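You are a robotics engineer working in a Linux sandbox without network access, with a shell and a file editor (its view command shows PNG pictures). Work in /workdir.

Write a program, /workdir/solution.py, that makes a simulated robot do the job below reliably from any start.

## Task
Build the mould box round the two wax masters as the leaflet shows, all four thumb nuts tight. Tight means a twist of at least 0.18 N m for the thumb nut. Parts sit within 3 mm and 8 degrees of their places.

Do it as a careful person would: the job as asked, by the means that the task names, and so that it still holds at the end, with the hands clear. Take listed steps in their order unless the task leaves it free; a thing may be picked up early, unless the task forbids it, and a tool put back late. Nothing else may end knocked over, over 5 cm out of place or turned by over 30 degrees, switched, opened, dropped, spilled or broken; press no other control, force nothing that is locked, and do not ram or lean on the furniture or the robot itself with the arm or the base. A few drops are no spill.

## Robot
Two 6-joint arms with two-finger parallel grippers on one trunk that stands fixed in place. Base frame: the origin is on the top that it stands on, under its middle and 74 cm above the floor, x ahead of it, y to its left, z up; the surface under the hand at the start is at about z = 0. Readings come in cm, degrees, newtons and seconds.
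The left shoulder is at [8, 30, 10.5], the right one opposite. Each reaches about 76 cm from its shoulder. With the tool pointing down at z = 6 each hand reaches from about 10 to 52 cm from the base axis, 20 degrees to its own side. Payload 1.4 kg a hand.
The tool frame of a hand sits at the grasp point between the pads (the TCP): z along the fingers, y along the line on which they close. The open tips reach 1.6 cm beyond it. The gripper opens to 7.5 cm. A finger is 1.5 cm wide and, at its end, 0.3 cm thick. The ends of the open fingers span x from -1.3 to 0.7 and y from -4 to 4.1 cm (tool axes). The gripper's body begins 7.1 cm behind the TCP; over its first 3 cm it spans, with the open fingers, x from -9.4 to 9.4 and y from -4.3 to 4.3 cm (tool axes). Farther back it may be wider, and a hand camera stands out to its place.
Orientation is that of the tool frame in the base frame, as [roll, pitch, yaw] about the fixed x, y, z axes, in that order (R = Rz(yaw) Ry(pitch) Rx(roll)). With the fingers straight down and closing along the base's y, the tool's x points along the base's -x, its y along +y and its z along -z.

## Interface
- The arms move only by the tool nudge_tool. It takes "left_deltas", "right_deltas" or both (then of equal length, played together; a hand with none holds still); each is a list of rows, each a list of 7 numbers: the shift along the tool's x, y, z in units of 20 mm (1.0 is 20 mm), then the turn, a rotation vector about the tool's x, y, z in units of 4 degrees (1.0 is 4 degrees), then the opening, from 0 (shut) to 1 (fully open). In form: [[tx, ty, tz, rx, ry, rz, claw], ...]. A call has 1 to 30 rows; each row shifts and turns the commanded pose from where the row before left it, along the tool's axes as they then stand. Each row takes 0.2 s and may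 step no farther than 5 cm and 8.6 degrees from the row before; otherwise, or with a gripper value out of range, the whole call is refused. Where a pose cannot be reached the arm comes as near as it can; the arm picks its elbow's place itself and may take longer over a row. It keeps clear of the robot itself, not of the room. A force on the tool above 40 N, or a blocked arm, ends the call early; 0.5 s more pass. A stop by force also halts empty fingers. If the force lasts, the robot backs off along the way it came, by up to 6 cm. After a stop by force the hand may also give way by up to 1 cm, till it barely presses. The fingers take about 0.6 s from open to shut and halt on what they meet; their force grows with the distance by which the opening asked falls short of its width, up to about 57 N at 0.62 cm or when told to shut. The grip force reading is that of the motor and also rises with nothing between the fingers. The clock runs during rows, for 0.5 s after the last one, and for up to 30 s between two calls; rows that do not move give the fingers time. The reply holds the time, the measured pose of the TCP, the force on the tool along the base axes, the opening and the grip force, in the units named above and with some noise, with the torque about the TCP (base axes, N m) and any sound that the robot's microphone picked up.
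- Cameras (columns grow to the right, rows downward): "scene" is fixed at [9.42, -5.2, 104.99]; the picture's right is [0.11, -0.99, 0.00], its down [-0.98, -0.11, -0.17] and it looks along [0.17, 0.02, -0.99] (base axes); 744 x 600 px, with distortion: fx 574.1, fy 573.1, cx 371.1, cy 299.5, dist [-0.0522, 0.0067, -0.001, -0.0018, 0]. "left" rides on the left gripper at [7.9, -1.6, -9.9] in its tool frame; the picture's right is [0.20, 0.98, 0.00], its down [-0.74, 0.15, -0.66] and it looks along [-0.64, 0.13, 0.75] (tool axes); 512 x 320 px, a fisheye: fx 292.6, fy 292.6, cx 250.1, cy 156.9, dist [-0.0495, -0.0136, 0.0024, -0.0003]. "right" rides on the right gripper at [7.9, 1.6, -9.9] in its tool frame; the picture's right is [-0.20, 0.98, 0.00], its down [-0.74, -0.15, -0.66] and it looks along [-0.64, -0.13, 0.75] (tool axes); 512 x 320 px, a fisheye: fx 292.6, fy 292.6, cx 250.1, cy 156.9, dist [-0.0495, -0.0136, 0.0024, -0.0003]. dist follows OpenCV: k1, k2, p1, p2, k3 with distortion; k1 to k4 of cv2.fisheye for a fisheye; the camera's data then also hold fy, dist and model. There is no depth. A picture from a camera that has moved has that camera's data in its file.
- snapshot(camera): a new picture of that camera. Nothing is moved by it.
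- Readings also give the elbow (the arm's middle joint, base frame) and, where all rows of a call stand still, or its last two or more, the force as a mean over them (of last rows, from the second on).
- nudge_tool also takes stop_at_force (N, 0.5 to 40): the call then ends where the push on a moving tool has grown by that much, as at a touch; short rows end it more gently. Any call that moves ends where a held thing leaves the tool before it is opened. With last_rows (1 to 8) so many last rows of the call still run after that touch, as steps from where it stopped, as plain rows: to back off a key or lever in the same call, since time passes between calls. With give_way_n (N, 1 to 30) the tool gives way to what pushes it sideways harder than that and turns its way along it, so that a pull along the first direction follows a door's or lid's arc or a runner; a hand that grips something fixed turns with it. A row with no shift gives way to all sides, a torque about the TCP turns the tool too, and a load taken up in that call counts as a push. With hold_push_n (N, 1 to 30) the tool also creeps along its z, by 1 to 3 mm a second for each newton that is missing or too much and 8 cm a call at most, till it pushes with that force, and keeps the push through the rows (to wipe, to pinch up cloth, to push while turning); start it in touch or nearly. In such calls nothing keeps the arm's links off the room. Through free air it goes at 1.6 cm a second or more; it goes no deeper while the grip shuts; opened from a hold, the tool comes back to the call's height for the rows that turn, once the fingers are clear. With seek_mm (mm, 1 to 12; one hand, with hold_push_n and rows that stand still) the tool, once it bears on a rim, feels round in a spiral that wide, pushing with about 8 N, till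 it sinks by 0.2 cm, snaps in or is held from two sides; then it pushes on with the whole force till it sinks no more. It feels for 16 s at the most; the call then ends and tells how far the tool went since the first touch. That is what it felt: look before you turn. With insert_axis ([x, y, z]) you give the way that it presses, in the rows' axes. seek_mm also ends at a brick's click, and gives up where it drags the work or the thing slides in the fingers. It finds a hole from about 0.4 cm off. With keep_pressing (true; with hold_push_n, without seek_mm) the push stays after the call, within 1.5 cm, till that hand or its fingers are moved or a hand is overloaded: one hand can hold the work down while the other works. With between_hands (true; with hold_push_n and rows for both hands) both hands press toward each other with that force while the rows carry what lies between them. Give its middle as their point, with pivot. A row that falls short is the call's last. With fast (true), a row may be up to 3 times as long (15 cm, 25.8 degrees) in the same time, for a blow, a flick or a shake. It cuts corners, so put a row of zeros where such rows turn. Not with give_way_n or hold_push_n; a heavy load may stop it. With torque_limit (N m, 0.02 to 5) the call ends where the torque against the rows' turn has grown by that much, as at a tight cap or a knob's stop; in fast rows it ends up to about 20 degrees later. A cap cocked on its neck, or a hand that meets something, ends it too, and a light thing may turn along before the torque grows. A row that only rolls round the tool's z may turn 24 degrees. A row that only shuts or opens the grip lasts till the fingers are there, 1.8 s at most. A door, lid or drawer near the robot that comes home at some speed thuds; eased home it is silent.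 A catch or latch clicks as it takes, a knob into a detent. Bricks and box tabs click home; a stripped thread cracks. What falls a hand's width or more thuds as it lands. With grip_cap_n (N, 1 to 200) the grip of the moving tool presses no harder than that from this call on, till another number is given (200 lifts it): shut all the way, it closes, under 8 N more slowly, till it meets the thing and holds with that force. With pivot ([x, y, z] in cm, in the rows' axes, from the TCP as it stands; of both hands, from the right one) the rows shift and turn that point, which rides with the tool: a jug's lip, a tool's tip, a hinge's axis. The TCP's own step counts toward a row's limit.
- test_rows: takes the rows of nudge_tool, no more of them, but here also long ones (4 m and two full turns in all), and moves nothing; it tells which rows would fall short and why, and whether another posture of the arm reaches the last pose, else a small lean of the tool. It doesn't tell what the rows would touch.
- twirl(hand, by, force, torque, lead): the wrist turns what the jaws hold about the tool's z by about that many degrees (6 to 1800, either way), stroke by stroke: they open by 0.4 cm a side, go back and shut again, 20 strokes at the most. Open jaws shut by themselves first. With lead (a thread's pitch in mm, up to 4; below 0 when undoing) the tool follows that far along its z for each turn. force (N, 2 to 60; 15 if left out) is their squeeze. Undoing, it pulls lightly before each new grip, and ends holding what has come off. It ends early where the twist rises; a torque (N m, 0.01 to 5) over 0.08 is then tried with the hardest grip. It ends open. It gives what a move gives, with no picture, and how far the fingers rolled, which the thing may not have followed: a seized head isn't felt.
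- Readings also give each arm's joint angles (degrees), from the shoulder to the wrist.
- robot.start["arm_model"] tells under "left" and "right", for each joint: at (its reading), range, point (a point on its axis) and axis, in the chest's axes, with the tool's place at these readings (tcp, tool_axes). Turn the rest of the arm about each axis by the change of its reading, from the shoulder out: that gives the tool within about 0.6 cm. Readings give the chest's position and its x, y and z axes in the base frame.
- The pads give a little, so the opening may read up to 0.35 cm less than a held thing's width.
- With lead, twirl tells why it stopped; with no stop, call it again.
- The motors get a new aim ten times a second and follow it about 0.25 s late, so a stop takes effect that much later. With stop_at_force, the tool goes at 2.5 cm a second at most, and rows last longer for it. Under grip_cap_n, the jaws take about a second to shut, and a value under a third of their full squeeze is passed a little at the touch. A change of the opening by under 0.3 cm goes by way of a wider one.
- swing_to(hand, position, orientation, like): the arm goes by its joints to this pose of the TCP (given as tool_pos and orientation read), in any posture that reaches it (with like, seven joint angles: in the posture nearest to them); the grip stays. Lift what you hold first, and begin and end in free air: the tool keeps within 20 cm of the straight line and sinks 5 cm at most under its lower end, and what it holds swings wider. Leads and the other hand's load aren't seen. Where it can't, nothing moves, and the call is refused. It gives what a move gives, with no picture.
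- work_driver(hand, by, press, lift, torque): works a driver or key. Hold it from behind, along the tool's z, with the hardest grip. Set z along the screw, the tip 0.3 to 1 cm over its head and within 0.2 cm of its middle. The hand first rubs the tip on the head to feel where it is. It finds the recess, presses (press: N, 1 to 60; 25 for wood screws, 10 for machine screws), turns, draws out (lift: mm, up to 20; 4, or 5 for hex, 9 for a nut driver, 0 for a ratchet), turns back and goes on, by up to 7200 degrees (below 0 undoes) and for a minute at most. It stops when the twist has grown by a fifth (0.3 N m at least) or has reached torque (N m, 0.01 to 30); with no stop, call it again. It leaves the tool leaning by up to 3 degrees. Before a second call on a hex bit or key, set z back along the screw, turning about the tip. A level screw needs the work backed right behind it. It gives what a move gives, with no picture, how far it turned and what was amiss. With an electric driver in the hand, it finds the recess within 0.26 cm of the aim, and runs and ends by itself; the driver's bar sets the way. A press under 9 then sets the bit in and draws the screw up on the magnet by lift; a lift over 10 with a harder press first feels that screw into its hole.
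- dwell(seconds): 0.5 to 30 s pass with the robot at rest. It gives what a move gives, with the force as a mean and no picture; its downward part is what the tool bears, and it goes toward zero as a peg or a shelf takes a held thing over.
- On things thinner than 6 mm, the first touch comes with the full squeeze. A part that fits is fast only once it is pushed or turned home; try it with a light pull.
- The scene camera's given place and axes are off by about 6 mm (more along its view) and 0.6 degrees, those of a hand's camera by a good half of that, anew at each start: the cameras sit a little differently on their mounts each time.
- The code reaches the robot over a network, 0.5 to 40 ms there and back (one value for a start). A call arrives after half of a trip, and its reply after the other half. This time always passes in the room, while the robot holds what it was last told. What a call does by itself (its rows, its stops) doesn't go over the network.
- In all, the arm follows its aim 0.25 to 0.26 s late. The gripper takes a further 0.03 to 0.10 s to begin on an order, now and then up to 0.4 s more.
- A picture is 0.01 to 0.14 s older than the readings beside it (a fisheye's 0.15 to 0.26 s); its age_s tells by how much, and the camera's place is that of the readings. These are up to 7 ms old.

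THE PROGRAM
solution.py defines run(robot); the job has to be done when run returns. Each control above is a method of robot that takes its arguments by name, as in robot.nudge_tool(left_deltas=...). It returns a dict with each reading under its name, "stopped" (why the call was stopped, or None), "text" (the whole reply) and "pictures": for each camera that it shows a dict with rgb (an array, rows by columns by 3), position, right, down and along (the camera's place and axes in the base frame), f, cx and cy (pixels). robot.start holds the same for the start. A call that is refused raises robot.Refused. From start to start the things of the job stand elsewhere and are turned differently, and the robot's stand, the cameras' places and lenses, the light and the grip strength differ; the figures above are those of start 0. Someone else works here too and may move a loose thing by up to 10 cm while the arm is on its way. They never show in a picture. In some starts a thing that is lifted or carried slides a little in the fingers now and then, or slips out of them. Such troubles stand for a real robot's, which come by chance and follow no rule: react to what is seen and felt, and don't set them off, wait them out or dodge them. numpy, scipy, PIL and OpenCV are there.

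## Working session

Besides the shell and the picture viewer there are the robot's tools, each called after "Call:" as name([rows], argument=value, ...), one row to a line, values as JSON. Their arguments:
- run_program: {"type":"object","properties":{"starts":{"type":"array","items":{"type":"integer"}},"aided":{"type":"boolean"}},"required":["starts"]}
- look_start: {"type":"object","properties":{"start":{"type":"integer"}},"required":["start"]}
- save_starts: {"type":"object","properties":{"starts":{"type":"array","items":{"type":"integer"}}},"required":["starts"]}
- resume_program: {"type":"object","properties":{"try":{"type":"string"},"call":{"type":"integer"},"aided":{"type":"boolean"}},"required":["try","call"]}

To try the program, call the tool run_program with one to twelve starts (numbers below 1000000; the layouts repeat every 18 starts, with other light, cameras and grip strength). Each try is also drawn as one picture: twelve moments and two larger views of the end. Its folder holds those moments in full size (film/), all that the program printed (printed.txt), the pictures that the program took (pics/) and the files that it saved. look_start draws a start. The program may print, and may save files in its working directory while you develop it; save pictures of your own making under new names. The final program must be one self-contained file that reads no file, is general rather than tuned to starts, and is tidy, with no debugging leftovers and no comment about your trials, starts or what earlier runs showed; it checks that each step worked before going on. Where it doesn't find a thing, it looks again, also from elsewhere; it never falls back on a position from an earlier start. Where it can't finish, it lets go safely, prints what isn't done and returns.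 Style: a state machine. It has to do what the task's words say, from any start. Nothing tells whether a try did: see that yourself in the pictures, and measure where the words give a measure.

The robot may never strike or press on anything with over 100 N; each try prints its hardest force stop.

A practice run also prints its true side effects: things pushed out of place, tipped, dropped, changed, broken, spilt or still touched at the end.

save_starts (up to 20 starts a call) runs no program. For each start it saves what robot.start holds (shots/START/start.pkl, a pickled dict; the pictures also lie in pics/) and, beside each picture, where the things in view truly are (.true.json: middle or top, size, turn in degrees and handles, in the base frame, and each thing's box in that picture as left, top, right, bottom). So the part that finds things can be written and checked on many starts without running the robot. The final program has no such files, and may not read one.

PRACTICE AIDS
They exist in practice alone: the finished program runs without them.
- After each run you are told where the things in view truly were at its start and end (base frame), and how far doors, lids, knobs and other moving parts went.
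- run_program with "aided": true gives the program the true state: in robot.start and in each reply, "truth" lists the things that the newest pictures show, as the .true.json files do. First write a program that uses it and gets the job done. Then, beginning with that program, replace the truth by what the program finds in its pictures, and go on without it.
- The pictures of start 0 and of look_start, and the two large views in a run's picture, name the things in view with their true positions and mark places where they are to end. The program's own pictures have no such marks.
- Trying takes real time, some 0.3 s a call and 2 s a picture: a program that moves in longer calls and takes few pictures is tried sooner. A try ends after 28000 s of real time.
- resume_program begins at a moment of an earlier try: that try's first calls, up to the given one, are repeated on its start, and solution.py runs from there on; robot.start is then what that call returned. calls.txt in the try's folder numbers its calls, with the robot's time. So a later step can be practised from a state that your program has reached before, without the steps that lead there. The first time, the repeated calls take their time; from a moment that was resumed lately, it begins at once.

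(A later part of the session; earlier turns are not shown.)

```bash
cd /workdir/dev; cat src/p8*
```

```text
# ======================================================================================
# The job: a state machine. Each state does one step, checks it, and returns the next state.
# ======================================================================================

MOST_TROUBLES, MOST_SEARCHES = 30, 3
AIMS = [(0, 0), (0, 0), (0.17, 0), (-0.17, 0), (0, 0.17), (0, -0.17), (0.33, 0), (-0.33, 0)]
WALL_AIMS = [(0.1, 0), (0, 0), (0.2, 0), (0.08, 0.12), (0.08, -0.12), (-0.15, 0), (0.35, 0)]
SPIN_HEIGHT, SPIN_GAP, SNUG_TWIST, TIGHT_TWIST = 2.1, NUT.width + 1.4, 0.1, 0.33


@dataclass
class Task:
    """One carry of a thing: to its seat or, with none, to a place on the table that suits the next grip."""
    cost: float
    arm: Arm
    thing: Thing
    hold: np.ndarray                # the tool in the frame of the grip
    yaw: float                      # of that frame, before the carry
    goal: np.ndarray                # that frame afterwards, in the plate's frame
    seat: Seat = None
    sweep: float = 0.0              # by which the hand can turn a nut there
    gripped: np.ndarray = None      # the thing in the tool's frame, as long as it does not slide
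    failures: int = 0

    @property
    def frame(self):
        """The thing's pose, turned as near to the planned yaw as its shape allows."""
        turn, step = self.yaw - heading(self.thing.T), 2 * np.pi / self.thing.kind.folds
        return self.thing.T @ pose(rz(turn if self.thing.kind.folds > 4 else round(turn / step) * step))

    @property
    def tool(self):
        return self.frame @ self.hold


class Job(Cell):
    def __init__(self, robot):
        super().__init__(robot)
        self.arm, self.task = self.arms["left"], None
        self.troubles, self.searches, self.shunned, self.retried = 0, 0, [], False

    def step(self, state):
        try:
            return state()
        except (Trouble, self.robot.Refused) as trouble:
            print("%s: %s" % (state.__name__, str(trouble)[:70]))
            note("TROUBLE", trouble)  # dev
            self.troubles += 1
            return self.recover if self.troubles < MOST_TROUBLES else self.finish

    # ---- getting to know the table ----

    def survey(self):
        """Finds where the cameras sit, and takes pictures of the whole table."""
        for arm in self.arms.values():
            self.park(arm)
            for yaw in (-30, 30, -60, 60):
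                if arm.find_mount():
                    break
                self.travel(arm, tool_pose((28, 20 * SIDES[arm.side], 18), yaw))
            else:
                raise Trouble("the fingers do not show")
            self.park(arm)
        self.want(np.ones(len(SPOTS)))
        while self.look_out(self.arm):
            self.arm = self.arms[self.shots[-1].side]
        return self.find_plate

    def find_plate(self):
        views = [self.view(shot) for shot in self.shots]
        T = find_rectangle(views, "grey", PLATE_TOP, (14, 18), range(-40, 41, 4), 0.3, CELLS[..., 0] < 46)
        if T is None:
            raise Trouble("the plate does not show")
        self.calibration.guess_plate(T, 2.0, 3.0)
        return self.calibrate

    def calibrate(self):
        """Has each hand look at the plate from the sides that tell most about its errors."""
        calibration = self.calibration
        for arm in (self.arm, self.other(self.arm)):
            self.arm, boxes, views = self.use(arm), self.obstacles(arm), []
            for yaw, tilt, distance in product(range(-150, 151, 20), (0, 12, 24, 36), (21, 26)):
                T = viewpoint(calibration.plate[:3, 3] + Z, yaw, tilt, distance)
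                q, margin = arm.joints(T)
                if margin > 5 and arm_room(arm.side, q, T, hand_points(arm.side, FULL_GAP), boxes) > 1.3:
                    views.append((T, q))
            good = 0
            while good < 6 and views:
                told = [np.linalg.slogdet(calibration.plate_doubt(arm.side, q, arm.play))[1] - (1 if good else 8) * np.abs(q - arm.q).max()
                        for _, q in views]
                self.travel(arm, views.pop(int(np.argmax(told)))[0])
                self.shots.append(self.shoot(arm))
                good += self.sight(arm, self.shots[-1], (45, 30, 24, 24, 12, 12)[good])
            if good < 6:
                raise Trouble("the plate does not show well")
        return self.take_stock

    def take_stock(self):
        views = [self.view(shot) for shot in self.shots]
        leaflet = find_rectangle(views, "grey", 0, (4, 42), range(-20, 21, 2), 0.15, CELLS[..., 0] > 46)
        if leaflet is None:
            raise Trouble("the leaflet does not show")
        self.things, self.plate_known = [Thing(LEAFLET, leaflet)], True
        self.room = [side_wall(left_edge(views) - 1), block(20, 300, 0, 100, 81)]
        for shot in self.shots:
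            self.notice(self.view(shot))
        self.find_large()
        note("stock", self.calibration.x[-3:], leaflet[:2, 3], left_edge(views), [(t.kind.name, t.place[:2].round(1).tolist()) for t in self.things])  # dev
        self.want(np.ones(len(SPOTS)))
        return self.choose

    def search(self):
        """Looks for what is missing: first near where it was, then everywhere."""
        shot = self.look_out(self.arm)
        if shot is None:
            self.searches += 1
            self.want(np.random.default_rng(self.searches).random(len(SPOTS)) ** 3)
            return self.choose
        self.arm = self.arms[shot.side]
        self.notice(self.view(shot))
        self.find_large()
        return self.choose

    def lose(self, thing, place):
        if thing in self.things:
            self.things.remove(thing)
        self.held, self.searches = None, 0
        self.want(np.exp(-norm(SPOTS[:, :2] - place[:2], axis=1) ** 2 / 120) + 0.01)

    # ---- choosing ----

    def choose(self):
        """Picks the next thing to do in the first step of the leaflet that is not done."""
        seats = next(([seat for seat in step if not seat.done] for step in self.steps if not all(seat.done for seat in step)), None)
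        if seats is None:
            return self.finish if self.retried else self.doubt_nuts
        if any(seat.filled for seat in seats):
            return self.reach_nut
        if self.missing() and self.searches < MOST_SEARCHES:
            return self.search
        things = [thing for thing in self.things if any(thing.kind is seat.kind for seat in seats)]
        takes = [self.takes(thing) for thing in things]
        puts = [self.puts(seat.kind, self.pose_of(seat), seat) for seat in seats]
        tasks = [[self.join(thing, take, put, seat) for seat, put in zip(seats, puts)] for thing, take in zip(things, takes)]
        costs = np.array([[task.cost if task else 30 + 30 * (thing.kind is not seat.kind) for task, seat in zip(row, seats)]
                          for row, thing in zip(tasks, things)]).reshape(len(things), len(seats))
        for i, k in sorted(zip(*linear_sum_assignment(costs)), key=lambda pair: costs[pair]):
            self.task = tasks[i][k] or self.relay(things[i], takes[i], seats[k], puts[k])
            if self.task:
                task = self.task  # dev
                note("task", task.thing.kind.name, task.thing.place, task.arm.side, "cost %.1f tilt %d" % (task.cost, 180 - lean(task.hold)), task.goal[:3, 3], "sweep %d" % deg(task.sweep), "seat" if task.seat else "RELAY")  # dev
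                return self.approach
        return self.finish

    def dislike(self, arm, T):
        return 3 * sum(side == arm.side and near(T, bad, 2, 18) for side, bad in self.shunned)

    def takes(self, thing):
        """For each arm and hold, the cost and the frame of the best grip on a thing."""
        found = {}
        for arm in self.arms.values():
            boxes = self.obstacles(arm, thing)
            for k, (hold, cost) in enumerate(thing.kind.holds):
                found[arm, k] = min(((cost + taking_strain(arm, thing.kind, T @ hold, boxes) + self.dislike(arm, T @ hold), T)
                                     for T in turns_of(thing.kind, thing.T)), key=lambda option: option[0])
        return found

    def puts(self, kind, goal, seat=None, but=None):
        """For each arm and hold, the cost, the frame and the sweep of the best way to put such a thing down there."""
        found = {}
        for arm in self.arms.values():
            boxes = self.obstacles(arm, but)
            for k, (hold, _) in enumerate(kind.holds):
                if seat and kind is NUT:
                    first, last = spin_range(arm, goal[:3, 3], hold, boxes)
                    T = upright(*goal[:3, 3], first)
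                    options = [(4 / (first - last) if first - last > 0.8 else np.inf, T, first - last)]
                else:
                    options = [(putting_strain(arm, kind, T @ hold, boxes), T, 0.0) for T in turns_of(kind, goal)]
                found[arm, k] = min(((cost + self.dislike(arm, T @ hold), T, sweep) for cost, T, sweep in options), key=lambda option: option[0])
        return found

    def join(self, thing, takes, puts, seat=None):
        """The cheapest task in which one hold does for taking and for putting, or None."""
        if seat and seat.kind is not thing.kind:
            return None
        cost, (arm, k) = min(((takes[key][0] + puts[key][0] + 0.3 * (key[0] is not self.arm), key) for key in takes), key=lambda option: option[0])
        goal = inv(self.calibration.plate) @ puts[arm, k][1]
        return None if cost == np.inf else Task(cost, arm, thing, thing.kind.holds[k][0], heading(takes[arm, k][1]), goal, seat, puts[arm, k][2])

    def free_places(self, thing):
        """Poses on the table with room for a thing and the fingers, those between the arms first."""
        boxes = [box for box in self.obstacles(self.arm, thing) if box.bounds[0][2] < 5]
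        size = max(norm(box.points(20)[:, :2], axis=1).max() for box in thing.kind.boxes)
        places = SPOTS[np.min([box.distance(SPOTS - 1.5 * Z) for box in boxes], axis=0) > size + 2.5]
        return [upright(x, y) for x, y, _ in sorted(places, key=lambda place: norm(place[:2] - (22, 0)))]

    def relay(self, thing, takes, seat, puts):
        """A task that brings a thing to where a grip for its seat can be had, or None."""
        if seat.kind is not thing.kind or thing.kind in WALLS:
            return None
        found = []
        for T in self.free_places(thing)[:40]:
            task = self.join(thing, takes, self.puts(thing.kind, T, but=thing))
            self.things.remove(thing)
            onward = task and self.join(thing, self.takes(Thing(thing.kind, T)), puts, seat)
            self.things.append(thing)
            if onward:
                found.append((task.cost + onward.cost, task))
                if len(found) == 4:
                    break
        return min(found, key=lambda option: option[0], default=(0, None))[1]

    # ---- fetching ----

    def approach(self):
        """Goes over the thing and sees whether it is still there."""
        task = self.task
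        arm, thing, planned = self.use(task.arm), task.thing, task.tool
        self.arm = arm
        arm.set_gap(thing.kind.width + thing.kind.room)
        self.travel(arm, backed(arm, planned, 6))
        arm.settle(backed(arm, planned, 6), within=0.2, tries=2)
        view = self.view(self.shoot(arm))
        thing.trust = 0.0
        self.notice(view)
        if thing not in self.things or not self.locate(arm, view, thing, 20):
            self.lose(thing, thing.place)
            raise Trouble("the %s is not where it was" % thing.kind.name)
        if not near(planned, task.tool, 2.5, 15) or taking_strain(arm, thing.kind, task.tool, self.obstacles(arm, thing)) == np.inf:
            raise Trouble("the %s lies otherwise than planned" % thing.kind.name)
        return self.grip

    def grip(self):
        task, arm = self.task, self.arm
        thing, kind = task.thing, task.thing.kind
        if not near(arm.T, backed(arm, task.tool, 6), 0.5, 4):
            self.expect(arm.slide(backed(arm, task.tool, 5)))
        self.expect(arm.slide(within_reach(arm, task.tool)))
        arm.settle(within_reach(arm, task.tool), within=0.1, tries=2)
        if not self.locate(arm, self.view(self.shoot(arm)), thing, 10):
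            raise Trouble("the %s is not between the fingers" % kind.name)
        arm.settle(within_reach(arm, task.tool), within=0.1, tries=2)
        off = inv(arm.T) @ task.tool
        arm.send([arm.command] * 5, gap=0, grip_cap_n=kind.squeeze)
        note("gap", arm.gap, "off", off[:3, 3])  # dev
        if abs(arm.gap - kind.width) > 0.4:
            arm.set_gap(kind.width + kind.room)
            raise Trouble("the fingers missed the %s" % kind.name)
        turn = inv(task.frame) @ thing.T
        task.gripped = pose(ry(np.arctan2(off[0, 2], off[2, 2])), off[:3, 3] * [1, 0, 1]) @ inv(task.hold) @ turn
        task.goal = task.goal @ turn
        self.things.remove(thing)
        self.held = Thing(kind, task.gripped)
        return self.lift

    def lift(self):
        arm = self.arm
        above = within_reach(arm, moved(arm.T, 2 * Z))
        self.expect(arm.trace(straight(arm.T, above, 1) + straight(above, backed(arm, above, 4.5))))
        self.check_hold(self.shoot(arm))
        return self.carry

    def holding(self):
        return abs(self.arm.gap - self.held.kind.width) < (0.25 if self.held.kind in WALLS else 0.6)

    def check_hold(self, shot):
        """Measures how the thing lies in the fingers, also if it has slid."""
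        task, arm, held = self.task, self.arm, self.held
        if not self.holding():
            raise Trouble("the %s has left the fingers" % held.kind.name)
        view, A = self.view(shot), carry_over(held.T)

        def fit(guess, doubt, search, start):
            return fit_edges(view, held.kind.held_edges or held.kind.edges, guess, A @ doubt @ A.T, search, (6, 4, 3, 2, 2), view.hiders, start)

        firm = spread([0.15, 0.05, 0.08 if held.kind in WALLS else 0.15], [0.7, 0.7, 4 if held.kind is ROSE else 0.7])
        stayed = fit(arm.T @ task.gripped, firm, 0, arm.T @ held.T)
        slid = max((fit(moved(arm.T @ task.gripped, -depth * Z), firm + spread([0.2, 0, 0.25], [0, 3, 0]), search, None)
                    for depth in np.arange(-0.5, 2.6, 0.5) for search in (0, 15)), key=lambda fit: fit.agreement)
        for f in (stayed, slid):  # dev
            d = step_between(np.eye(4), inv(arm.T) @ f.T @ inv(task.gripped))  # dev
            note("  in hand %.2f share %.2f" % (f.agreement, f.share), (inv(arm.T) @ f.T - task.gripped)[:3, 3], deg(d[3:]), "gap", arm.gap)  # dev
        if slid.agreement > max(0.45, stayed.agreement + 0.12):
            held.T = task.gripped = inv(arm.T) @ slid.T
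            note("SLID")  # dev
        elif stayed.agreement > 0.35:
            held.T = inv(arm.T) @ stayed.T

    def tool_for(self, shift=(0, 0, 0)):
        """The tool's pose at which the held thing is at its goal, shifted."""
< truncated lines 294-301 >
...f take_aim(self):
        shot = self.shoot(self.arm)
        if not self.sight(self.arm, shot):
            self.sight(self.arm, shot, 12)
        self.check_hold(shot)

    def carry(self):
        task, kind = self.task, self.held.kind
        self.travel(self.arm, self.tool_for(kind.rise * Z) if task.seat else within_reach(self.arm, self.tool_for(6 * Z)))
        if not task.seat:
            return self.set_down
        self.take_aim()
        return self.tilt_in if kind in WALLS else self.slip_on

    # ---- putting ----

    def set_down(self):
        """Puts the thing on the table."""
        arm = self.arm
        shot = self.shoot(arm)
        self.check_hold(shot)
        self.expect(arm.slide(self.tool_for(0.6 * Z)))
        arm.lead(self.tool_for(0.6 * Z), [self.tool_for(z * Z) for z in (0.2, -0.2, -0.6)])
        self.height()  # dev
        T = arm.T @ self.held.T
        self.things.append(Thing(self.held.kind, upright(*T[:2, 3], self.task.goal[2, 3], heading(T))))
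        self.let_go(6)
        return self.choose

    def let_go(self, rise):
        arm = self.arm
        arm.set_gap(self.held.kind.width + 0.9)
        self.held = None
        self.expect(arm.slide(moved(arm.T, rise * Z)))

    def slip_on(self):
        """Lowers a part with a hole over its pin or studs, aiming anew each time that it is held up."""
        arm, kind, seat = self.arm, self.held.kind, self.task.seat
        entry = kind.entry - seat.proud
        for aim in AIMS:
            def at(z):
                return self.tool_for(z * Z + rz(heading(arm_pose)) @ np.r_[aim, 0])

            arm_pose = arm.T
            self.expect(arm.slide(at(entry + 0.6)))
            self.take_aim()
            arm.settle(at(entry + 0.5), self.held.place)
            self.height()  # dev
            arm.steer(at(entry + 0.5), [at(entry + z) for z in (0.2, -0.1, -0.4)], self.held.place)
            self.height()  # dev
            self.expect(arm.lead(at(entry - 0.4), [at(entry - 0.9)]))
            if kind is NUT:
                if self.height() < 0.35 and self.start_thread(at(entry - 0.9)):
                    return self.release
            elif self.height() < entry - 0.3 and self.push_home(at, entry - 0.9):
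                return self.release
            self.shoot(arm)  # dev
            note("RETRY")  # dev
        raise Trouble("the %s does not go on" % kind.name)

    def push_home(self, at, start):
        """Lowers a part that has entered its guides, through the poses at(height); harder if it sticks."""
        arm = self.arm
        self.expect(arm.lead(at(start), [at(z) for z in np.linspace(start - 0.2, -0.7, 3 + int(abs(start) * 1.5))]))
        if 0.2 < self.height() < self.held.kind.caught:
            self.expect(arm.lead(at(-0.7), [at(z) for z in (-1.3, -1.9, -1.9, -1.3, -0.5)]))
        return self.height() < self.held.kind.caught

    def start_thread(self, start):
        """Turns the nut on its stud under a light push, and tries it with a light pull."""
        arm, sweep, axis = self.arm, self.task.sweep, pose(None, (self.calibration.plate @ self.task.goal)[:3, 3])
        poses = [axis @ pose(rz(-sweep * share)) @ inv(axis) @ start for share in eased(int(deg(sweep) / 11) + 2)]
        self.expect(arm.lead(start, poses, fast=True))
        before = self.height()
        note("   twist", arm.twist)  # dev
        arm.lead(poses[-1], [moved(poses[-1], z * Z) for z in (0.8, 1.5, 1.5)])
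        if self.height() - before < 0.3:
            arm.lead(moved(poses[-1], 1.5 * Z), [moved(poses[-1], 0.5 * Z)])
            return True
        self.expect(arm.slide(moved(arm.T, Z)))
        self.expect(arm.trace([axis @ pose(rz(sweep * share)) @ inv(axis) @ arm.T for share in eased(int(deg(sweep) / 5) + 2)]))
        return False

    def tilt_in(self):
        """Sets the wall's near corner in its groove, pushes it along, levels the wall and lowers it."""
        arm, held = self.arm, self.held
        half = held.kind.boxes[0].half[0]
        for inset, aside in WALL_AIMS:
            goal = self.calibration.plate @ self.task.goal
            end = np.copysign(1, (inv(goal) @ arm.T)[0, 0])
            corner, tilt = np.array([end * half, 0, 0]), 0.95 / (2 * half)

            def at(inward, z, share):
                return goal @ pose(ry(end * tilt * share), corner + (-end * inward, aside * share, z)) @ pose(None, -corner) @ inv(held.T)

            point = apply(held.T, corner)
            self.expect(arm.lead(arm.T, [at(inset, 4.95, 1)]))
            arm.settle(at(inset, 4.95, 1), point, within=0.06)
            arm.steer(at(inset, 4.95, 1), [at(inset, z, 1) for z in (4.6, 4.25, 3.9)], point)
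            note("   corner", apply(inv(goal) @ arm.T @ held.T, corner) - corner)  # dev
            self.shoot(arm)  # dev
            arm.lead(at(inset, 3.9, 1), [at(-0.35, 3.9, 1)])
            arm.steer(at(-0.35, 3.9, 1), [at(-0.35, 3.9, 0.4), at(-0.35, 3.7, 0), at(0, 3.2, 0)], point, 0)
            if self.height() < 4.15 and self.push_home(lambda z: at(0, z, 0), 3.2):
                return self.release
            self.shoot(arm)  # dev
            note("RETRY")  # dev
            self.expect(arm.slide(moved(arm.T, (held.kind.rise - self.height()) * Z)))
            self.take_aim()
        raise Trouble("the %s does not go in" % held.kind.name)

    def release(self):
        if not self.holding():
            raise Trouble("the %s has left the fingers" % self.held.kind.name)
        self.let_go(self.held.kind.rise)
        return self.inspect

    def inspect(self):
        """Sees that a part sits in its seat. A wall's height shows only from the side."""
        task, arm, kind = self.task, self.arm, self.task.seat.kind
        if kind in WALLS:
            aside = [moved(arm.T, by * SIDES[arm.side] * arm.T[:3, 1]) for by in (-3.5, 6.5)]
            self.expect(arm.slide(max(aside, key=lambda T: min(arm.joints(T)[1], 3))))
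        shot = self.shoot(arm)
        self.sight(arm, shot)
        view, goal = self.view(shot), self.calibration.plate @ task.goal
        doubt = spread([0.1, 0.06, 0.3], [1, 2, 1]) if kind in WALLS else spread([0.12, 0.12, 0.2], [1.5, 1.5, 10 if kind is ROSE else 2])
        fit = max((fit_edges(view, kind.edges, moved(goal, z * Z), doubt, 0, (6, 4, 3, 2, 2), view.hiders)
                   for z in np.arange(0, kind.caught + 1, 0.5)), key=lambda fit: fit.agreement - 0.05 * (fit.T - goal)[2, 3])
        note("PLACED %s %.2f share %.2f" % (kind.name, fit.agreement, fit.share), (fit.T - goal)[:3, 3], "lean %.1f" % lean(fit.T))  # dev
        if fit.agreement < 0.4:
            self.lose(task.thing, goal[:3, 3])
            raise Trouble("the %s is not in its seat" % kind.name)
        if (fit.T - goal)[2, 3] > 0.45 and kind is not NUT:
            task.failures += 1
            if task.failures < 4:
                self.press_down(fit.T)
                return self.inspect
            print("The %s does not sink into its seat." % kind.name)
            return self.finish
        task.seat.filled = True
        return self.choose

    def press_down(self, T):
        """Pushes on a part at T with the tips of the fingers, on both sides of a post's stud."""
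        arm, task, kind = self.arm, self.task, self.task.seat.kind
        tool = T @ inv(task.gripped)
        top = np.r_[tool[:2, 3], max(box.at(T).bounds[1][2] for box in kind.boxes)]
        tool = moved(tool, top - apply(tool, 1.6 * Z))
        arm.set_gap(1.2 if kind is POST else 0.1)
        self.expect(arm.slide(moved(tool, (arm.T - tool)[2, 3] * Z)))
        above = arm.T
        self.expect(arm.slide(moved(tool, 0.5 * Z)))
        arm.lead(arm.T, [moved(tool, z * Z) for z in np.linspace(0, task.goal[2, 3] - T[2, 3] - 1.2, 8)])
        self.expect(arm.slide(above))
        arm.set_gap(kind.width + 0.9)

    # ---- tightening ----

    def reach_nut(self):
        """Sets the open fingers round a loose nut, with the hand and lean that can turn it farthest."""
        seat = min((seat for seat in self.seats if seat.filled and seat.loose), key=lambda seat: norm(self.pose_of(seat)[:3, 3] - self.arm.T[:3, 3]))
        nut, tasks = Thing(NUT, self.pose_of(seat)), []
        seat.filled = False
        for arm, tilt in product(self.arms.values(), (0, 10, 20, 30)):
            hold = tool_pose(SPIN_HEIGHT * Z, 0, tilt)
            first, last = spin_range(arm, (self.calibration.plate @ seat.T)[:3, 3], hold, self.obstacles(arm))
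            sweep = min(first - last, 2 * np.pi if seat.proud else 2.0)
            tasks.append(Task(2 * tilt + 30 * (arm is not self.arm) - deg(sweep), arm, nut, hold, (first + last + sweep) / 2, seat.T, seat, sweep))
        seat.filled = True
        task = self.task = min(tasks, key=lambda task: task.cost)
        note("spin", task.arm.side, "tilt %d" % (180 - lean(task.hold)), deg(task.yaw), deg(task.sweep))  # dev
        arm = self.arm = self.use(task.arm)
        arm.set_gap(SPIN_GAP)
        self.travel(arm, moved(self.round_nut(0), 3 * Z))
        self.sight(arm, self.shoot(arm))
        self.expect(arm.slide(self.round_nut(0)))
        arm.settle(self.round_nut(0), within=0.1, tries=2)
        return self.spin if seat.proud else self.tighten

    def round_nut(self, turn):
        """The tool's pose at the nut, so far into its clockwise sweep."""
        return upright(*self.pose_of(self.task.seat)[:3, 3], self.task.yaw - turn) @ self.task.hold

    def turn_to(self, turn, pace=15, **options):
        """Sweeps the hand round the nut at pace degrees a row. Returns why it was stopped, or None."""
        middle = self.task.sweep / 2
        now = middle - heading(inv(self.round_nut(middle) @ inv(self.task.hold)) @ self.arm.T @ inv(self.task.hold))
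        shares = eased(int(deg(abs(turn - now)) / pace) + 2)
        return self.arm.trace([self.round_nut(now + (turn - now) * share) for share in shares], fast=True, **options)

    def measure_nut(self):
        """Corrects by how much the nut stands above its seat."""
        seat = self.task.seat
        seat.filled = False
        view = self.view(self.shoot(self.arm))
        seat.filled = True
        fit = fit_edges(view, nut_edges, self.pose_of(seat), spread([0.05, 0.05, 0.3], [1, 1, 1]), 6, (5, 3, 2, 2))
        note("   nut %.2f" % fit.agreement, (fit.T - self.calibration.plate @ seat.T)[:3, 3])  # dev
        if fit.agreement > 0.45:
            seat.proud = max(0.0, (seat.proud + fit.T[2, 3] - seat.T[2, 3]) / 2)

    def spin(self):
        """Runs the nut down stroke by stroke, with a light grip, till the twist begins to rise."""
        task, arm, seat = self.task, self.arm, self.task.seat
        twists = []
        for _ in range(int(1.6 * THREAD_START / THREAD_PITCH * 2 * np.pi / task.sweep) + 2):
            stopped = self.turn_to(task.sweep, 15 if seat.proud > 0.2 else 8, free=False, gap=0, grip_cap_n=NUT.squeeze, torque_limit=SNUG_TWIST)
            twists.append(arm.twist)
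            note("   stroke", arm.twist, "gap", arm.gap, arm.T[:3, 3] - self.round_nut(0)[:3, 3], arm.reply[arm.side + "_ft_force"], arm.reply["clock"])  # dev
            if abs(arm.gap - NUT.width) > 0.4:
                raise Trouble("the fingers came off the nut")
            seat.proud = max(0.0, seat.proud - (0 if stopped else THREAD_PITCH * task.sweep / (2 * np.pi)))
            self.expect(self.turn_to(0, gap=SPIN_GAP))
            self.measure_nut()
            if seat.proud < 0.25 and (stopped or abs(twists[-1] - np.median(twists)) > SNUG_TWIST):
                return self.tighten
        raise Trouble("the nut does not run down")

    def tighten(self):
        """Turns the nut with the hardest grip, a little at a time, till its twist is well over what is asked."""
        task, arm, seat = self.task, self.arm, self.task.seat
        start, frees = max(0.2, task.sweep / 2 - 0.5), []
        self.expect(self.turn_to(start - 0.18))
        for turn in (start - 0.12, start - 0.06, start):
            self.expect(arm.trace([self.round_nut(turn)], free=False))
            frees.append(arm.twist)
        arm.send([arm.command] * 4, gap=0, grip_cap_n=200)
        twists = [0.0]
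        for turn in np.arange(start, task.sweep, rad(4))[1:20]:
            self.expect(arm.trace([self.round_nut(turn)], free=False))
            twists.append(arm.twist - np.mean(frees))
            note("   tighten %.0f %.2f" % (deg(turn - start), twists[-1]), frees, "turned %.1f" % deg(step_between(self.round_nut(start), arm.T)[5]), arm.gap)  # dev
            if twists[-1] > TIGHT_TWIST or abs(arm.gap - NUT.width) > 0.4:
                break
        gripped = abs(arm.gap - NUT.width) < 0.4
        arm.set_gap(SPIN_GAP)
        if not gripped:
            raise Trouble("the fingers came off the nut")
        if twists[-1] < TIGHT_TWIST:
            task.failures += 1
            if task.failures > 8:
                raise Trouble("the nut does not get tight")
            self.expect(self.turn_to(0))
            return self.spin if twists[-1] < SNUG_TWIST else self.tighten
        seat.proud, seat.loose = 0.0, False
        self.measure_nut()  # dev
        seat.proud = 0.0  # dev
        self.expect(arm.slide(moved(arm.T, 3 * Z)))
        return self.choose

    def doubt_nuts(self):
        """Has the earlier nuts tried again, since a later one may have drawn the frame down."""
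        for seat in self.steps[-1]:
            seat.loose = seat is not self.task.seat
        self.retried = True
        return self.choose

    # ---- when a step has not worked ----

    def recover(self):
        """Brings the hand up into free air, and goes on from what it then holds."""
        arm, task = self.arm, self.task
        self.shoot(arm)  # dev
        if not self.plate_known:
            return self.survey
        if self.held and not self.holding():
            self.lose(task.thing, arm.T[:3, 3])
        elif task and task.thing in self.things:
            self.shunned.append((arm.side, task.tool))
        if not self.held and arm.claw == 0:
            arm.set_gap(SPIN_GAP)
        if arm.T[2, 3] < 14:
            arm.slide(within_reach(arm, moved(arm.T, min(6, 14 - arm.T[2, 3]) * Z)))
        if not self.held:
            return self.choose
        task.failures += 1
        if task.seat and task.failures > 1 and self.held.kind not in WALLS:
            task.goal, task.seat = inv(self.calibration.plate) @ task.thing.T, None
        return self.carry

    def finish(self):
        """Parks the arms and tells what is left undone."""
        for arm in (self.arm, self.other(self.arm)):
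            try:
                self.park(arm)
            except Trouble:
                pass
        left = [seat.kind.name for seat in self.seats if not seat.done]
        print("Not done: " + ", ".join(left) if left else "The mould box is built and its nuts are tight.")


def run(robot):
    job = Job(robot)
    state = job.survey
    while state:
        state = job.step(state)
```

```bash
cd /workdir/dev; cat src/p7*; sed -n 290,304p src/p8*
```

```text
# ======================================================================================
# The cell: the arms, and all that is known of what stands round them
# ======================================================================================

ROBOT = [drum(9, 0, 100)] + [box for y in (30, -30) for box in (block(9, 20, 0, 0.6, 6, y), drum(11, 0, 12, 6, y))]
LOW_AIR = block(200, 200, 0, 4.6)


def side_wall(y):
    return block(300, 20, 0, 100, 0, y + 10)


def viewpoint(target, yaw, tilt, distance):
    """The tool's pose at which its camera sees a target ahead of the fingers."""
    R = tool_pose((0, 0, 0), yaw, tilt)[:3, :3]
    return pose(R, target - R @ (np.array([7.9, 0, -9.9]) + distance * np.array([-0.44, 0, 0.9])))


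class Trouble(Exception):
    """A step did not work."""


class Cell:
    def __init__(self, robot):
        self.robot, self.calibration = robot, Calibration()
        self.arms = {side: Arm(robot, side, self.calibration) for side in SIDES}
        self.steps = leaflet_steps()
        self.room = [block(200, 200, 0, 8.5), block(20, 200, 0, 45, 61), side_wall(42)]    # till it has been seen
        self.plate_known = False
        self.things, self.held = [], None
        self.shots, self.wanted = [], None

    @property
    def seats(self):
        return [seat for step in self.steps for seat in step]

    def pose_of(self, seat):
        return self.calibration.plate @ moved(seat.T, seat.proud * Z)

    def other(self, arm):
        return next(other for other in self.arms.values() if other is not arm)

    def fixtures(self):
        """The boxes of the robot's stand, of the plate and of what is built on it."""
        built = [box for seat in self.seats if seat.filled for box in Thing(seat.kind, self.pose_of(seat)).boxes]
        return ROBOT + built + [box.at(self.calibration.plate) for box in PLATE_BOXES if self.plate_known]

    def obstacles(self, arm, but=None):
        """What an arm has to keep clear of while the other is parked."""
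        other = self.other(arm).side
        loose = [box for thing in self.things if thing is not but for box in thing.boxes]
        return self.room + self.fixtures() + loose + arm_boxes(other, joints_for(other, self.parking(other))[0])

    # ---- moving ----

    @staticmethod
    def parking(side):
        return tool_pose((24, 33 * SIDES[side], 18), 0, 12)

    def park(self, arm):
        if not near(arm.T, self.parking(arm.side), 2, 10):
            self.travel(arm, self.parking(arm.side))

    def use(self, arm):
        self.park(self.other(arm))
        return arm

    def travel(self, arm, T):
        points = [hand_points(arm.side, round(arm.gap, 1))] + [box.points() for box in (self.held.boxes if self.held else [])]
        way = way_between(arm, T, np.vstack(points), self.obstacles(arm) + [LOW_AIR])
        if way is None:
            raise Trouble("there is no free way")
        self.expect(arm.follow(way))

    @staticmethod
    def expect(stopped):
        if stopped:
            raise Trouble(stopped)

    # ---- seeing ----

    def shoot(self, arm):
        shot, other = arm.shoot(), self.other(arm)
        shot.hiders = arm_boxes(arm.side, arm.q)[:2] + arm_boxes(other.side, other.q)
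        return shot

    def view(self, shot, clear=False):
        """A shot as a view. What stands in the way is left out, unless clear is asked for."""
        view = self.arms[shot.side].view(shot)
        view.hiders += ROBOT if clear else self.fixtures() + [box for thing in self.things if thing.kind is LEAFLET for box in thing.boxes]
        return view

    def want(self, weights):
        """Begins a new look round, with a weight for each spot of the table."""
        self.shots, self.wanted = [], weights / weights.sum()

    def look_out(self, last):
        """Takes a shot from where the wanted spots show best, by the last arm if it will do. None if little is left to see."""
        options = []
        for arm in self.arms.values():
            poses, postures, shown = lookouts(arm)
            gains = shown @ self.wanted
            merits = gains / (1 + 0.25 * np.abs(postures - arm.q).max(axis=1)) * (1 if arm is last else 0.4)
            options += [(merits[k], arm, poses[k].astype(float), postures[k], shown[k]) for k in np.flatnonzero(gains > 0.008)]
        for _, arm, T, q, shown in sorted(options, key=lambda option: -option[0]):
            if arm_room(arm.side, q, T, hand_points(arm.side, FULL_GAP), self.obstacles(arm)) > 2:
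                self.wanted = self.wanted * (1 - shown)
                if self.use(arm).gap < FULL_GAP - 0.3:
                    arm.set_gap(FULL_GAP)
                self.travel(arm, T)
                self.shots.append(self.shoot(arm))
                return self.shots[-1]
        return None

    def notice(self, view):
        """Brings the list of small things up to date with a view."""
        self.things = [thing for thing in self.things if not is_gone(view, thing)]
        for seen in small_things(view):
            known = min((thing for thing in self.things if thing.kind is seen.kind),
                        key=lambda thing: norm(thing.place - seen.place), default=None)
            off = norm(known.place - seen.place) if known else np.inf
            if off > 2.5:
                self.things.append(seen)
            elif seen.trust > 0.8 * known.trust:
                known.T, known.trust = seen.T, seen.trust

    def find_large(self):
        """Looks in the shots for the frame and the walls, as far as they are missing."""
        for finder, kinds in ((find_frame, {FRAME}), (find_walls, set(WALLS))):
            if kinds & set(self.missing()):
                found = finder([self.view(shot) for shot in self.shots])
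                if any(thing.kind in kinds for thing in found):
                    renewed = {thing.kind for thing in found}
                    self.things = [thing for thing in self.things if thing.kind not in renewed] + found

    def missing(self):
        """The kinds of which fewer are known than seats are left."""
        return list(Counter(seat.kind for seat in self.seats if not seat.filled) - Counter(thing.kind for thing in self.things))

    def assembly_edges(self, eye):
        """The edges of the plate, and of what is fixed to it well enough to steer by."""
        def bare(kind):
            return [tuple(seat.T[:2, 3]) for seat in self.seats if seat.kind is kind and not seat.filled]

        edges = [plate_edges(eye)] + [model(eye, studs) for model, studs in ((stud_edges, bare(NUT)), (shank_edges, bare(POST))) if studs]
        edges += [turned(post_edges(apply(inv(seat.T), eye)), seat.T) for seat in self.seats if seat.kind is POST and seat.filled]
        return np.vstack(edges)

    def sight(self, arm, shot, search=0):
        """Corrects the calibration by what a new shot shows of the plate."""
        view, calibration = arm.view(shot), self.calibration
        for box in self.held.boxes if self.held else []:
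            view.cover(box.points(20), arm.T)
        hiders = [box for thing in self.things for box in thing.boxes] + self.fixtures()
        fit = fit_edges(view, self.assembly_edges, calibration.plate, 4 * calibration.plate_doubt(arm.side, arm.q, arm.play),
                        search, (10, 7, 5, 3, 2, 2) if search else (5, 3, 2, 2), hiders)
        before = inv(calibration.plate) @ arm.T  # dev
        if fit.agreement > 0.55:
            calibration.learn(arm.side, arm.q, arm.play, fit)
        note("sight %.2f share %.2f" % (fit.agreement, fit.share), (inv(calibration.plate) @ arm.T - before)[:3, 3])  # dev
        return fit.agreement > 0.55

    def locate(self, arm, view, thing, search):
        """Finds the exact pose of a thing close to the hand. A wall may lean in its slot; its top is what counts."""
        kind, level = thing.kind, 0.07 + self.calibration.level_doubt(arm.side, arm.q, arm.play, thing.T)
        top, leans = (pose(None, 3.6 * Z), rad([0, 9, -9])) if kind in WALLS else (np.eye(4), [0])
        guess, A = upright(*thing.place[:2], self.level_of(thing), heading(thing.T)), carry_over(inv(top))
        doubt = A @ spread([0.5, 0.5, level], [2 if kind in WALLS else 0.3, 0.3, 10 if kind is ROSE else 3]) @ A.T
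        fit = max((fit_edges(view, kind.edges, guess @ tip, doubt, reach, (5, 3, 2, 2), view.hiders, thing.T @ tip)
                   for tip in (top @ pose(rx(by)) @ inv(top) for by in leans) for reach in (0, search // 2, search)),
                  key=lambda fit: fit.agreement - 0.06 * norm((fit.T @ top - guess @ top)[:2, 3]))
        note("locate %.2f share %.2f level %.2f z %.2f lean %.1f" % (fit.agreement, fit.share, level, fit.T[2, 3], lean(fit.T)), fit.T[:3, 3] - thing.place)  # dev
        if fit.agreement > 0.45:
            thing.T, thing.trust = upright(*(fit.T @ top)[:3, 3], heading(fit.T)) @ inv(top), sighting(view, kind, fit).trust
        return fit.agreement > 0.45

    @staticmethod
    def level_of(thing):
        return 0.8 if thing.kind in WALLS else 1.2 if thing.kind is FRAME and thing.place[2] > 0.6 else 0.0
            held.T = inv(arm.T) @ stayed.T

    def tool_for(self, shift=(0, 0, 0)):
        """The tool's pose at which the held thing is at its goal, shifted."""
        return moved(self.calibration.plate @ self.task.goal, shift) @ inv(self.held.T)

    def height(self):
        """Of the held thing above its goal."""
        note("   at", (inv(self.calibration.plate) @ self.arm.T @ self.held.T - self.task.goal)[:3, 3], "lean %.1f" % lean(self.arm.T @ self.held.T), self.arm.reply[self.arm.side + "_ft_force"], "gap", self.arm.gap)  # dev
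        return (self.arm.T @ self.held.T)[2, 3] - self.task.goal[2, 3]

    def take_aim(self):
        shot = self.shoot(self.arm)
        if not self.sight(self.arm, shot):
            self.sight(self.arm, shot, 12)
```

```bash
cd /workdir/dev; cat src/p4*
```

```text
# ======================================================================================
# The arms: calibration against the plate, and motion in true poses
# ======================================================================================

MASSES = [(1, (0, 0, 13), 1.2), (2, (12, 0, 6), 0.9), (3, (4, 0, 0), 0.45), (4, (3, 0, 0), 0.4), (6, (-1, 0, -8), 0.75)]
FRICTION = rad([0.10, 0.22, 0.14, 0.18, 0.17, 0.17])
FULL_GAP = 7.5


def gravity(frames):
    """The torques of the arm's weight on its joints, N m."""
    torque = np.zeros(6)
    for link, centre, mass in MASSES:
        centre = apply(frames[link], centre)
        for j in range(min(link + 1, 6)):
            axis, arm = frames[j][:3, JOINT_AXES[j]], centre - frames[j][:3, 3]
            torque[j] += 0.0981 * mass * (axis[1] * arm[0] - axis[0] * arm[1])
    return torque


class Calibration:
    """A Kalman filter for the plate's place and for how far each hand lies from its readings.

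    An arm has six groups of six errors: its foot, its joints' zeros, their sag, their backlash,
    its tool, and a rest that holds only near the pose where it was seen."""

    REST = spread(0.04, 0.15)

    def __init__(self):
        means, variances = [], []
        for sign in SIDES.values():
            means += [np.r_[0, 0, 0, rad([0.3 * sign, -0.4, 0])], np.zeros(12),
                      rad([-0.1, -0.02, -0.02, -0.04, -0.04, -0.01]), np.zeros(12)]
            variances += [np.diag(spread(0.35, 0.4)), rad([1.0, 1.0, 1.0, 2.0, 2.2, 2.6]) ** 2,
                          rad([0.01, 0.1, 0.25, 0.6, 0.7, 0.3]) ** 2, np.full(6, rad(0.03) ** 2),
                          np.diag(spread(0.2, 0.3)), np.diag(self.REST)]
        self.x = np.concatenate(means + [np.zeros(3)])
        self.P = np.diag(np.concatenate(variances + [np.zeros(3)]))

    @staticmethod
    def part(side):
        first = 36 * list(SIDES).index(side)
        return slice(first, first + 36)

    @property
    def plate(self):
        return upright(self.x[-3], self.x[-2], 0, self.x[-1])

    def guess_plate(self, T, shift, turn):
        self.x[-3:] = T[0, 3], T[1, 3], heading(T)
        self.P[-3:], self.P[:, -3:] = 0, 0
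        self.doubt_plate(shift, turn)

    def doubt_plate(self, shift, turn):
        self.P[-3:, -3:] += np.diag([shift, shift, rad(turn)]) ** 2

    def forget(self, side, way):
        """Lets the rest fade after the hand has gone a way (cm)."""
        rest, keep = slice(self.part(side).stop - 6, self.part(side).stop), np.exp(-way / 15)
        self.x[rest] *= keep
        self.P[rest] *= keep
        self.P[:, rest] *= keep
        self.P[rest, rest] += (1 - keep ** 2) * self.REST

    def tool(self, side, q, play):
        foot, zero, sag, lash, tool, rest = self.x[self.part(side)].reshape(6, 6)
        base = pose(None, arm_base(side))
        frames = links(side, q + zero + sag * gravity(links(side, q)) + lash * play)
        return base @ step_by(foot) @ inv(base) @ frames[-1] @ step_by(tool + rest)

    def tool_slopes(self, side, q, play):
        frames = links(side, q)
        J, H = jacobian(frames), np.zeros((6, len(self.x)))
        H[:, self.part(side)] = np.hstack([carry_over(moved(frames[-1], -arm_base(side))), J, J * gravity(frames),
                                           J * play, np.eye(6), np.eye(6)])
        return H

    def plate_seen(self, side, q, play):
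        """The plate in the tool's frame, and its steps per error."""
        T = inv(self.tool(side, q, play)) @ self.plate
        H = -carry_over(T) @ self.tool_slopes(side, q, play)
        H[:2, -3:-1], H[5, -1] = self.plate[:2, :2].T, 1
        return T, H

    def plate_doubt(self, side, q, play):
        H = self.plate_seen(side, q, play)[1]
        return H @ self.P @ H.T

    def level_doubt(self, side, q, play, T):
        """By how many centimetres the hand may misjudge the height of the table at T."""
        A = carry_over(inv(self.plate) @ T)
        return np.sqrt(A[2] @ self.plate_doubt(side, q, play) @ A[2])

    def learn(self, side, q, play, fit):
        """Takes in a fit of the plate, made with the tool where this calibration had it."""
        before, seen = self.x.copy(), inv(self.tool(side, q, play)) @ fit.T
        information = fit.information / 3
        for _ in range(3):
            T, H = self.plate_seen(side, q, play)
            pull = fit.pull / 3 + information @ (step_between(T, seen) + H @ (self.x - before))
            gain = self.P @ H.T @ np.linalg.inv(information @ H @ self.P @ H.T + np.eye(6))
            self.x = before + gain @ pull
        P = self.P - gain @ information @ H @ self.P
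        self.P = (P + P.T) / 2


def eased(count):
    """Shares of a way for so many rows, slow at both ends."""
    return (1 - np.cos(np.pi * np.arange(1, count + 1) / count)) / 2


def straight(A, B, pace=2.0):
    """Poses from A to B along a line, at pace cm a row at most."""
    way = step_between(A, B)
    count = int(np.ceil(1.57 * max(norm(way[:3]) / pace, deg(norm(way[3:])) / 7, 0.1)))
    return [A @ step_by(share * way) for share in eased(count)]


def arm_boxes(side, q):
    """Boxes round the upper arm, the forearm, the wrist and the gripper."""
    frames = links(side, q)
    sizes = ((1, (0, 0, 13), (4.5, 5, 17.5)), (2, (12, 0, 4), (16.5, 5, 6.5)), (3, (3, 0, 0), (7, 4.5, 5)), (6, (1.5, 0, -9.5), (12, 5, 11.5)))
    return [Box(frames[link] @ pose(None, centre), np.array(half)) for link, centre, half in sizes]


@dataclass
class Shot:
    side: str
    picture: dict
    q: np.ndarray
    play: np.ndarray
    gap: float
    hiders: list = ()


class Arm:
    def __init__(self, robot, side, calibration):
        self.robot, self.side, self.calibration = robot, side, calibration
        self.play, self.way, self.claw = np.zeros(6), np.zeros(6), 1.0
        self.q = joints_for(side, self.pose_in(robot.start))[0]
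        self.take(robot.start)
        self.command = self.read
        self.mount = inv(self.read) @ self.camera_in(robot.start["pictures"][side])

    def pose_in(self, reply):
        angles = reply[self.side + "_orientation"]
        return pose(Rotation.from_euler("xyz", angles, degrees=True).as_matrix(), reply[self.side + "_tool_pos"])

    @staticmethod
    def camera_in(picture):
        axes = np.array([picture["right"], picture["down"], picture["along"]]).T
        return pose(Rotation.from_matrix(axes).as_matrix(), picture["position"])

    def take(self, reply, passed=()):
        """Takes over a reply's readings; passed are the joint angles that led there."""
        self.reply, self.read, self.gap = reply, self.pose_in(reply), reply[self.side + "_finger_gap"]
        q, before = joints_for(self.side, self.read)[0], self.q
        self.calibration.forget(self.side, 30 * np.abs(q - before).max())
        for step in passed:
            before = np.where(np.abs(step - q) > rad(0.7), step, before)
        self.q, self.play = q, np.clip(self.play + (q - before) / rad(0.15), -1, 1)

    def adopt(self, reply):
        """Takes over the readings of a call that left the command wherever the hand got to."""
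        self.take(reply)
        self.command, self.way = self.read, np.zeros(6)
        return reply

    @property
    def T(self):
        return self.calibration.tool(self.side, self.q, self.play)

    def joints(self, T, rounds=3):
        """The readings at which the tool is truly at T, and the degrees left to the nearest limit."""
        read = T
        for _ in range(rounds):
            q = joints_for(self.side, read)[0]
            read = links(self.side, q)[-1] @ inv(self.calibration.tool(self.side, q, self.play)) @ T
        return joints_for(self.side, read)

    def send(self, commands, passed=(), gap=None, **options):
        """Plays commanded poses, after the fingers have gone to a new gap if one is given.

        Returns why the call was stopped or fell short, or None."""
        if gap is not None:
            self.claw, commands = float(np.clip(gap / FULL_GAP, 0, 1)), [self.command] + commands
        rows, stride = [], 3 if options.get("fast") else 1
        for command in commands:
            step = step_between(self.command, command)
            count = int(max(norm(step[:3]) / 4.5, deg(norm(step[3:])) / 8.2) / stride) + 1
            for left in range(count, 0, -1):
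                step = step_between(self.command, command) / left
                rows.append([*(step[:3] / 2).tolist(), *(deg(step[3:]) / 4).tolist(), self.claw])
                self.command = self.command @ step_by(step)
        for first in range(0, len(rows), 30):
            reply = self.robot.nudge_tool(**{self.side + "_deltas": rows[first:first + 30]}, **options)
            stopped = reply["stopped"] or ("out of reach" if "out of reach" in reply["text"] else None)
            if stopped:
                self.adopt(reply)
                return stopped
        self.take(reply, passed)
        return None

    def follow(self, path, free=True, **options):
        """Goes through joint angles, leading each joint by its friction. Returns why it was stopped, or None.

        In free air, the place where it comes to rest tells where the command truly lies."""
        commands, before = [], self.q
        for q in path:
            self.way, before = np.clip(self.way + (q - before) / rad(0.2), -1, 1), q
            commands.append(links(self.side, q + FRICTION * self.way)[-1])
        stopped = self.send(commands + commands[-1:] * 2, path, **options)
        if free and not stopped:
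            implied = links(self.side, self.q + FRICTION * self.way)[-1]
            drift = step_between(self.command, implied)
            self.command = blend(self.command, implied, np.clip(max(norm(drift[:3]) / 0.6, deg(norm(drift[3:])) / 1.5), 0.3, 1))
        return stopped

    def trace(self, poses, **options):
        """Goes through true poses."""
        return self.follow([self.joints(T)[0] for T in poses], **options)

    def slide(self, T, pace=2.0, **options):
        """Moves the tool along a line to the true pose T."""
        return self.trace(straight(self.T, T, pace), **options)

    def lead(self, start, poses, **options):
        """Moves the command as the true poses go on from start, wherever the tool is held back."""
        origin = self.command @ inv(links(self.side, self.joints(start)[0])[-1])
        return self.send([origin @ links(self.side, self.joints(T)[0])[-1] for T in list(poses) + [poses[-1]]], **options)

    def mend(self, T, point, gains):
        """The step of the command that takes away so much of the tool's miss of T, at a point of it."""
        turn = 0.8 * step_between(self.T, T)[3:]
        shift = self.T[:3, :3].T @ ((apply(T, point) - apply(self.T, point)) * gains)
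        return step_by(np.r_[shift - np.cross(turn, point), turn])

    def settle(self, T, point=(0, 0, 0), within=0.05, tries=6):
        """Works against the joints' friction till a point of the tool lies as it does at T, above all sideways."""
        for left in range(tries, -1, -1):
            shift, turn = apply(T, point) - apply(self.T, point), step_between(self.T, T)[3:]
            if norm(shift * [1, 1, 0.35]) < within and deg(norm(turn)) < 9 * within:
                return True
            if left and self.send([self.command @ self.mend(T, point, [1.0, 1.0, 0.7])] * 2):
                break
        return False

    def steer(self, start, poses, point, gains=(0.8, 0.8, 0.3)):
        """Goes through near poses one by one, and mends the miss of each on the way to the next."""
        for before, T in zip([start] + poses, poses):
            self.send([self.command @ self.mend(before, point, gains) @ inv(before) @ T] * 2)

    def set_gap(self, gap, **options):
        return self.send([self.command], gap=gap, **options)

    @property
    def twist(self):
        """The torque about the vertical, N m."""
        return self.reply[self.side + "_ft_torque"][2]

    def picture(self):
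        return self.robot.snapshot(camera=self.side)["pictures"][self.side]

    def shoot(self):
        return Shot(self.side, self.picture(), self.q, self.play, self.gap)

    def view(self, shot):
        """A shot as the calibration now has it, without the fingers."""
        T = self.calibration.tool(self.side, shot.q, shot.play)
        view = View(shot.picture, T @ self.mount, shot.hiders)
        for hull in finger_hulls(shot.gap):
            view.cover(hull, T)
        return view

    def find_mount(self):
        """Finds where the camera sits from the outline of the open fingers."""
        seen = inv(self.mount)
        A = carry_over(seen)
        fit = fit_edges(View(self.picture(), np.eye(4)), finger_edges(self.gap), seen, A @ spread(0.35, 0.3) @ A.T,
                        search=30, reaches=(10, 7, 5, 3, 2, 2))
        if fit.agreement > 0.85:
            self.mount = inv(fit.T)
        return fit.agreement > 0.85
```

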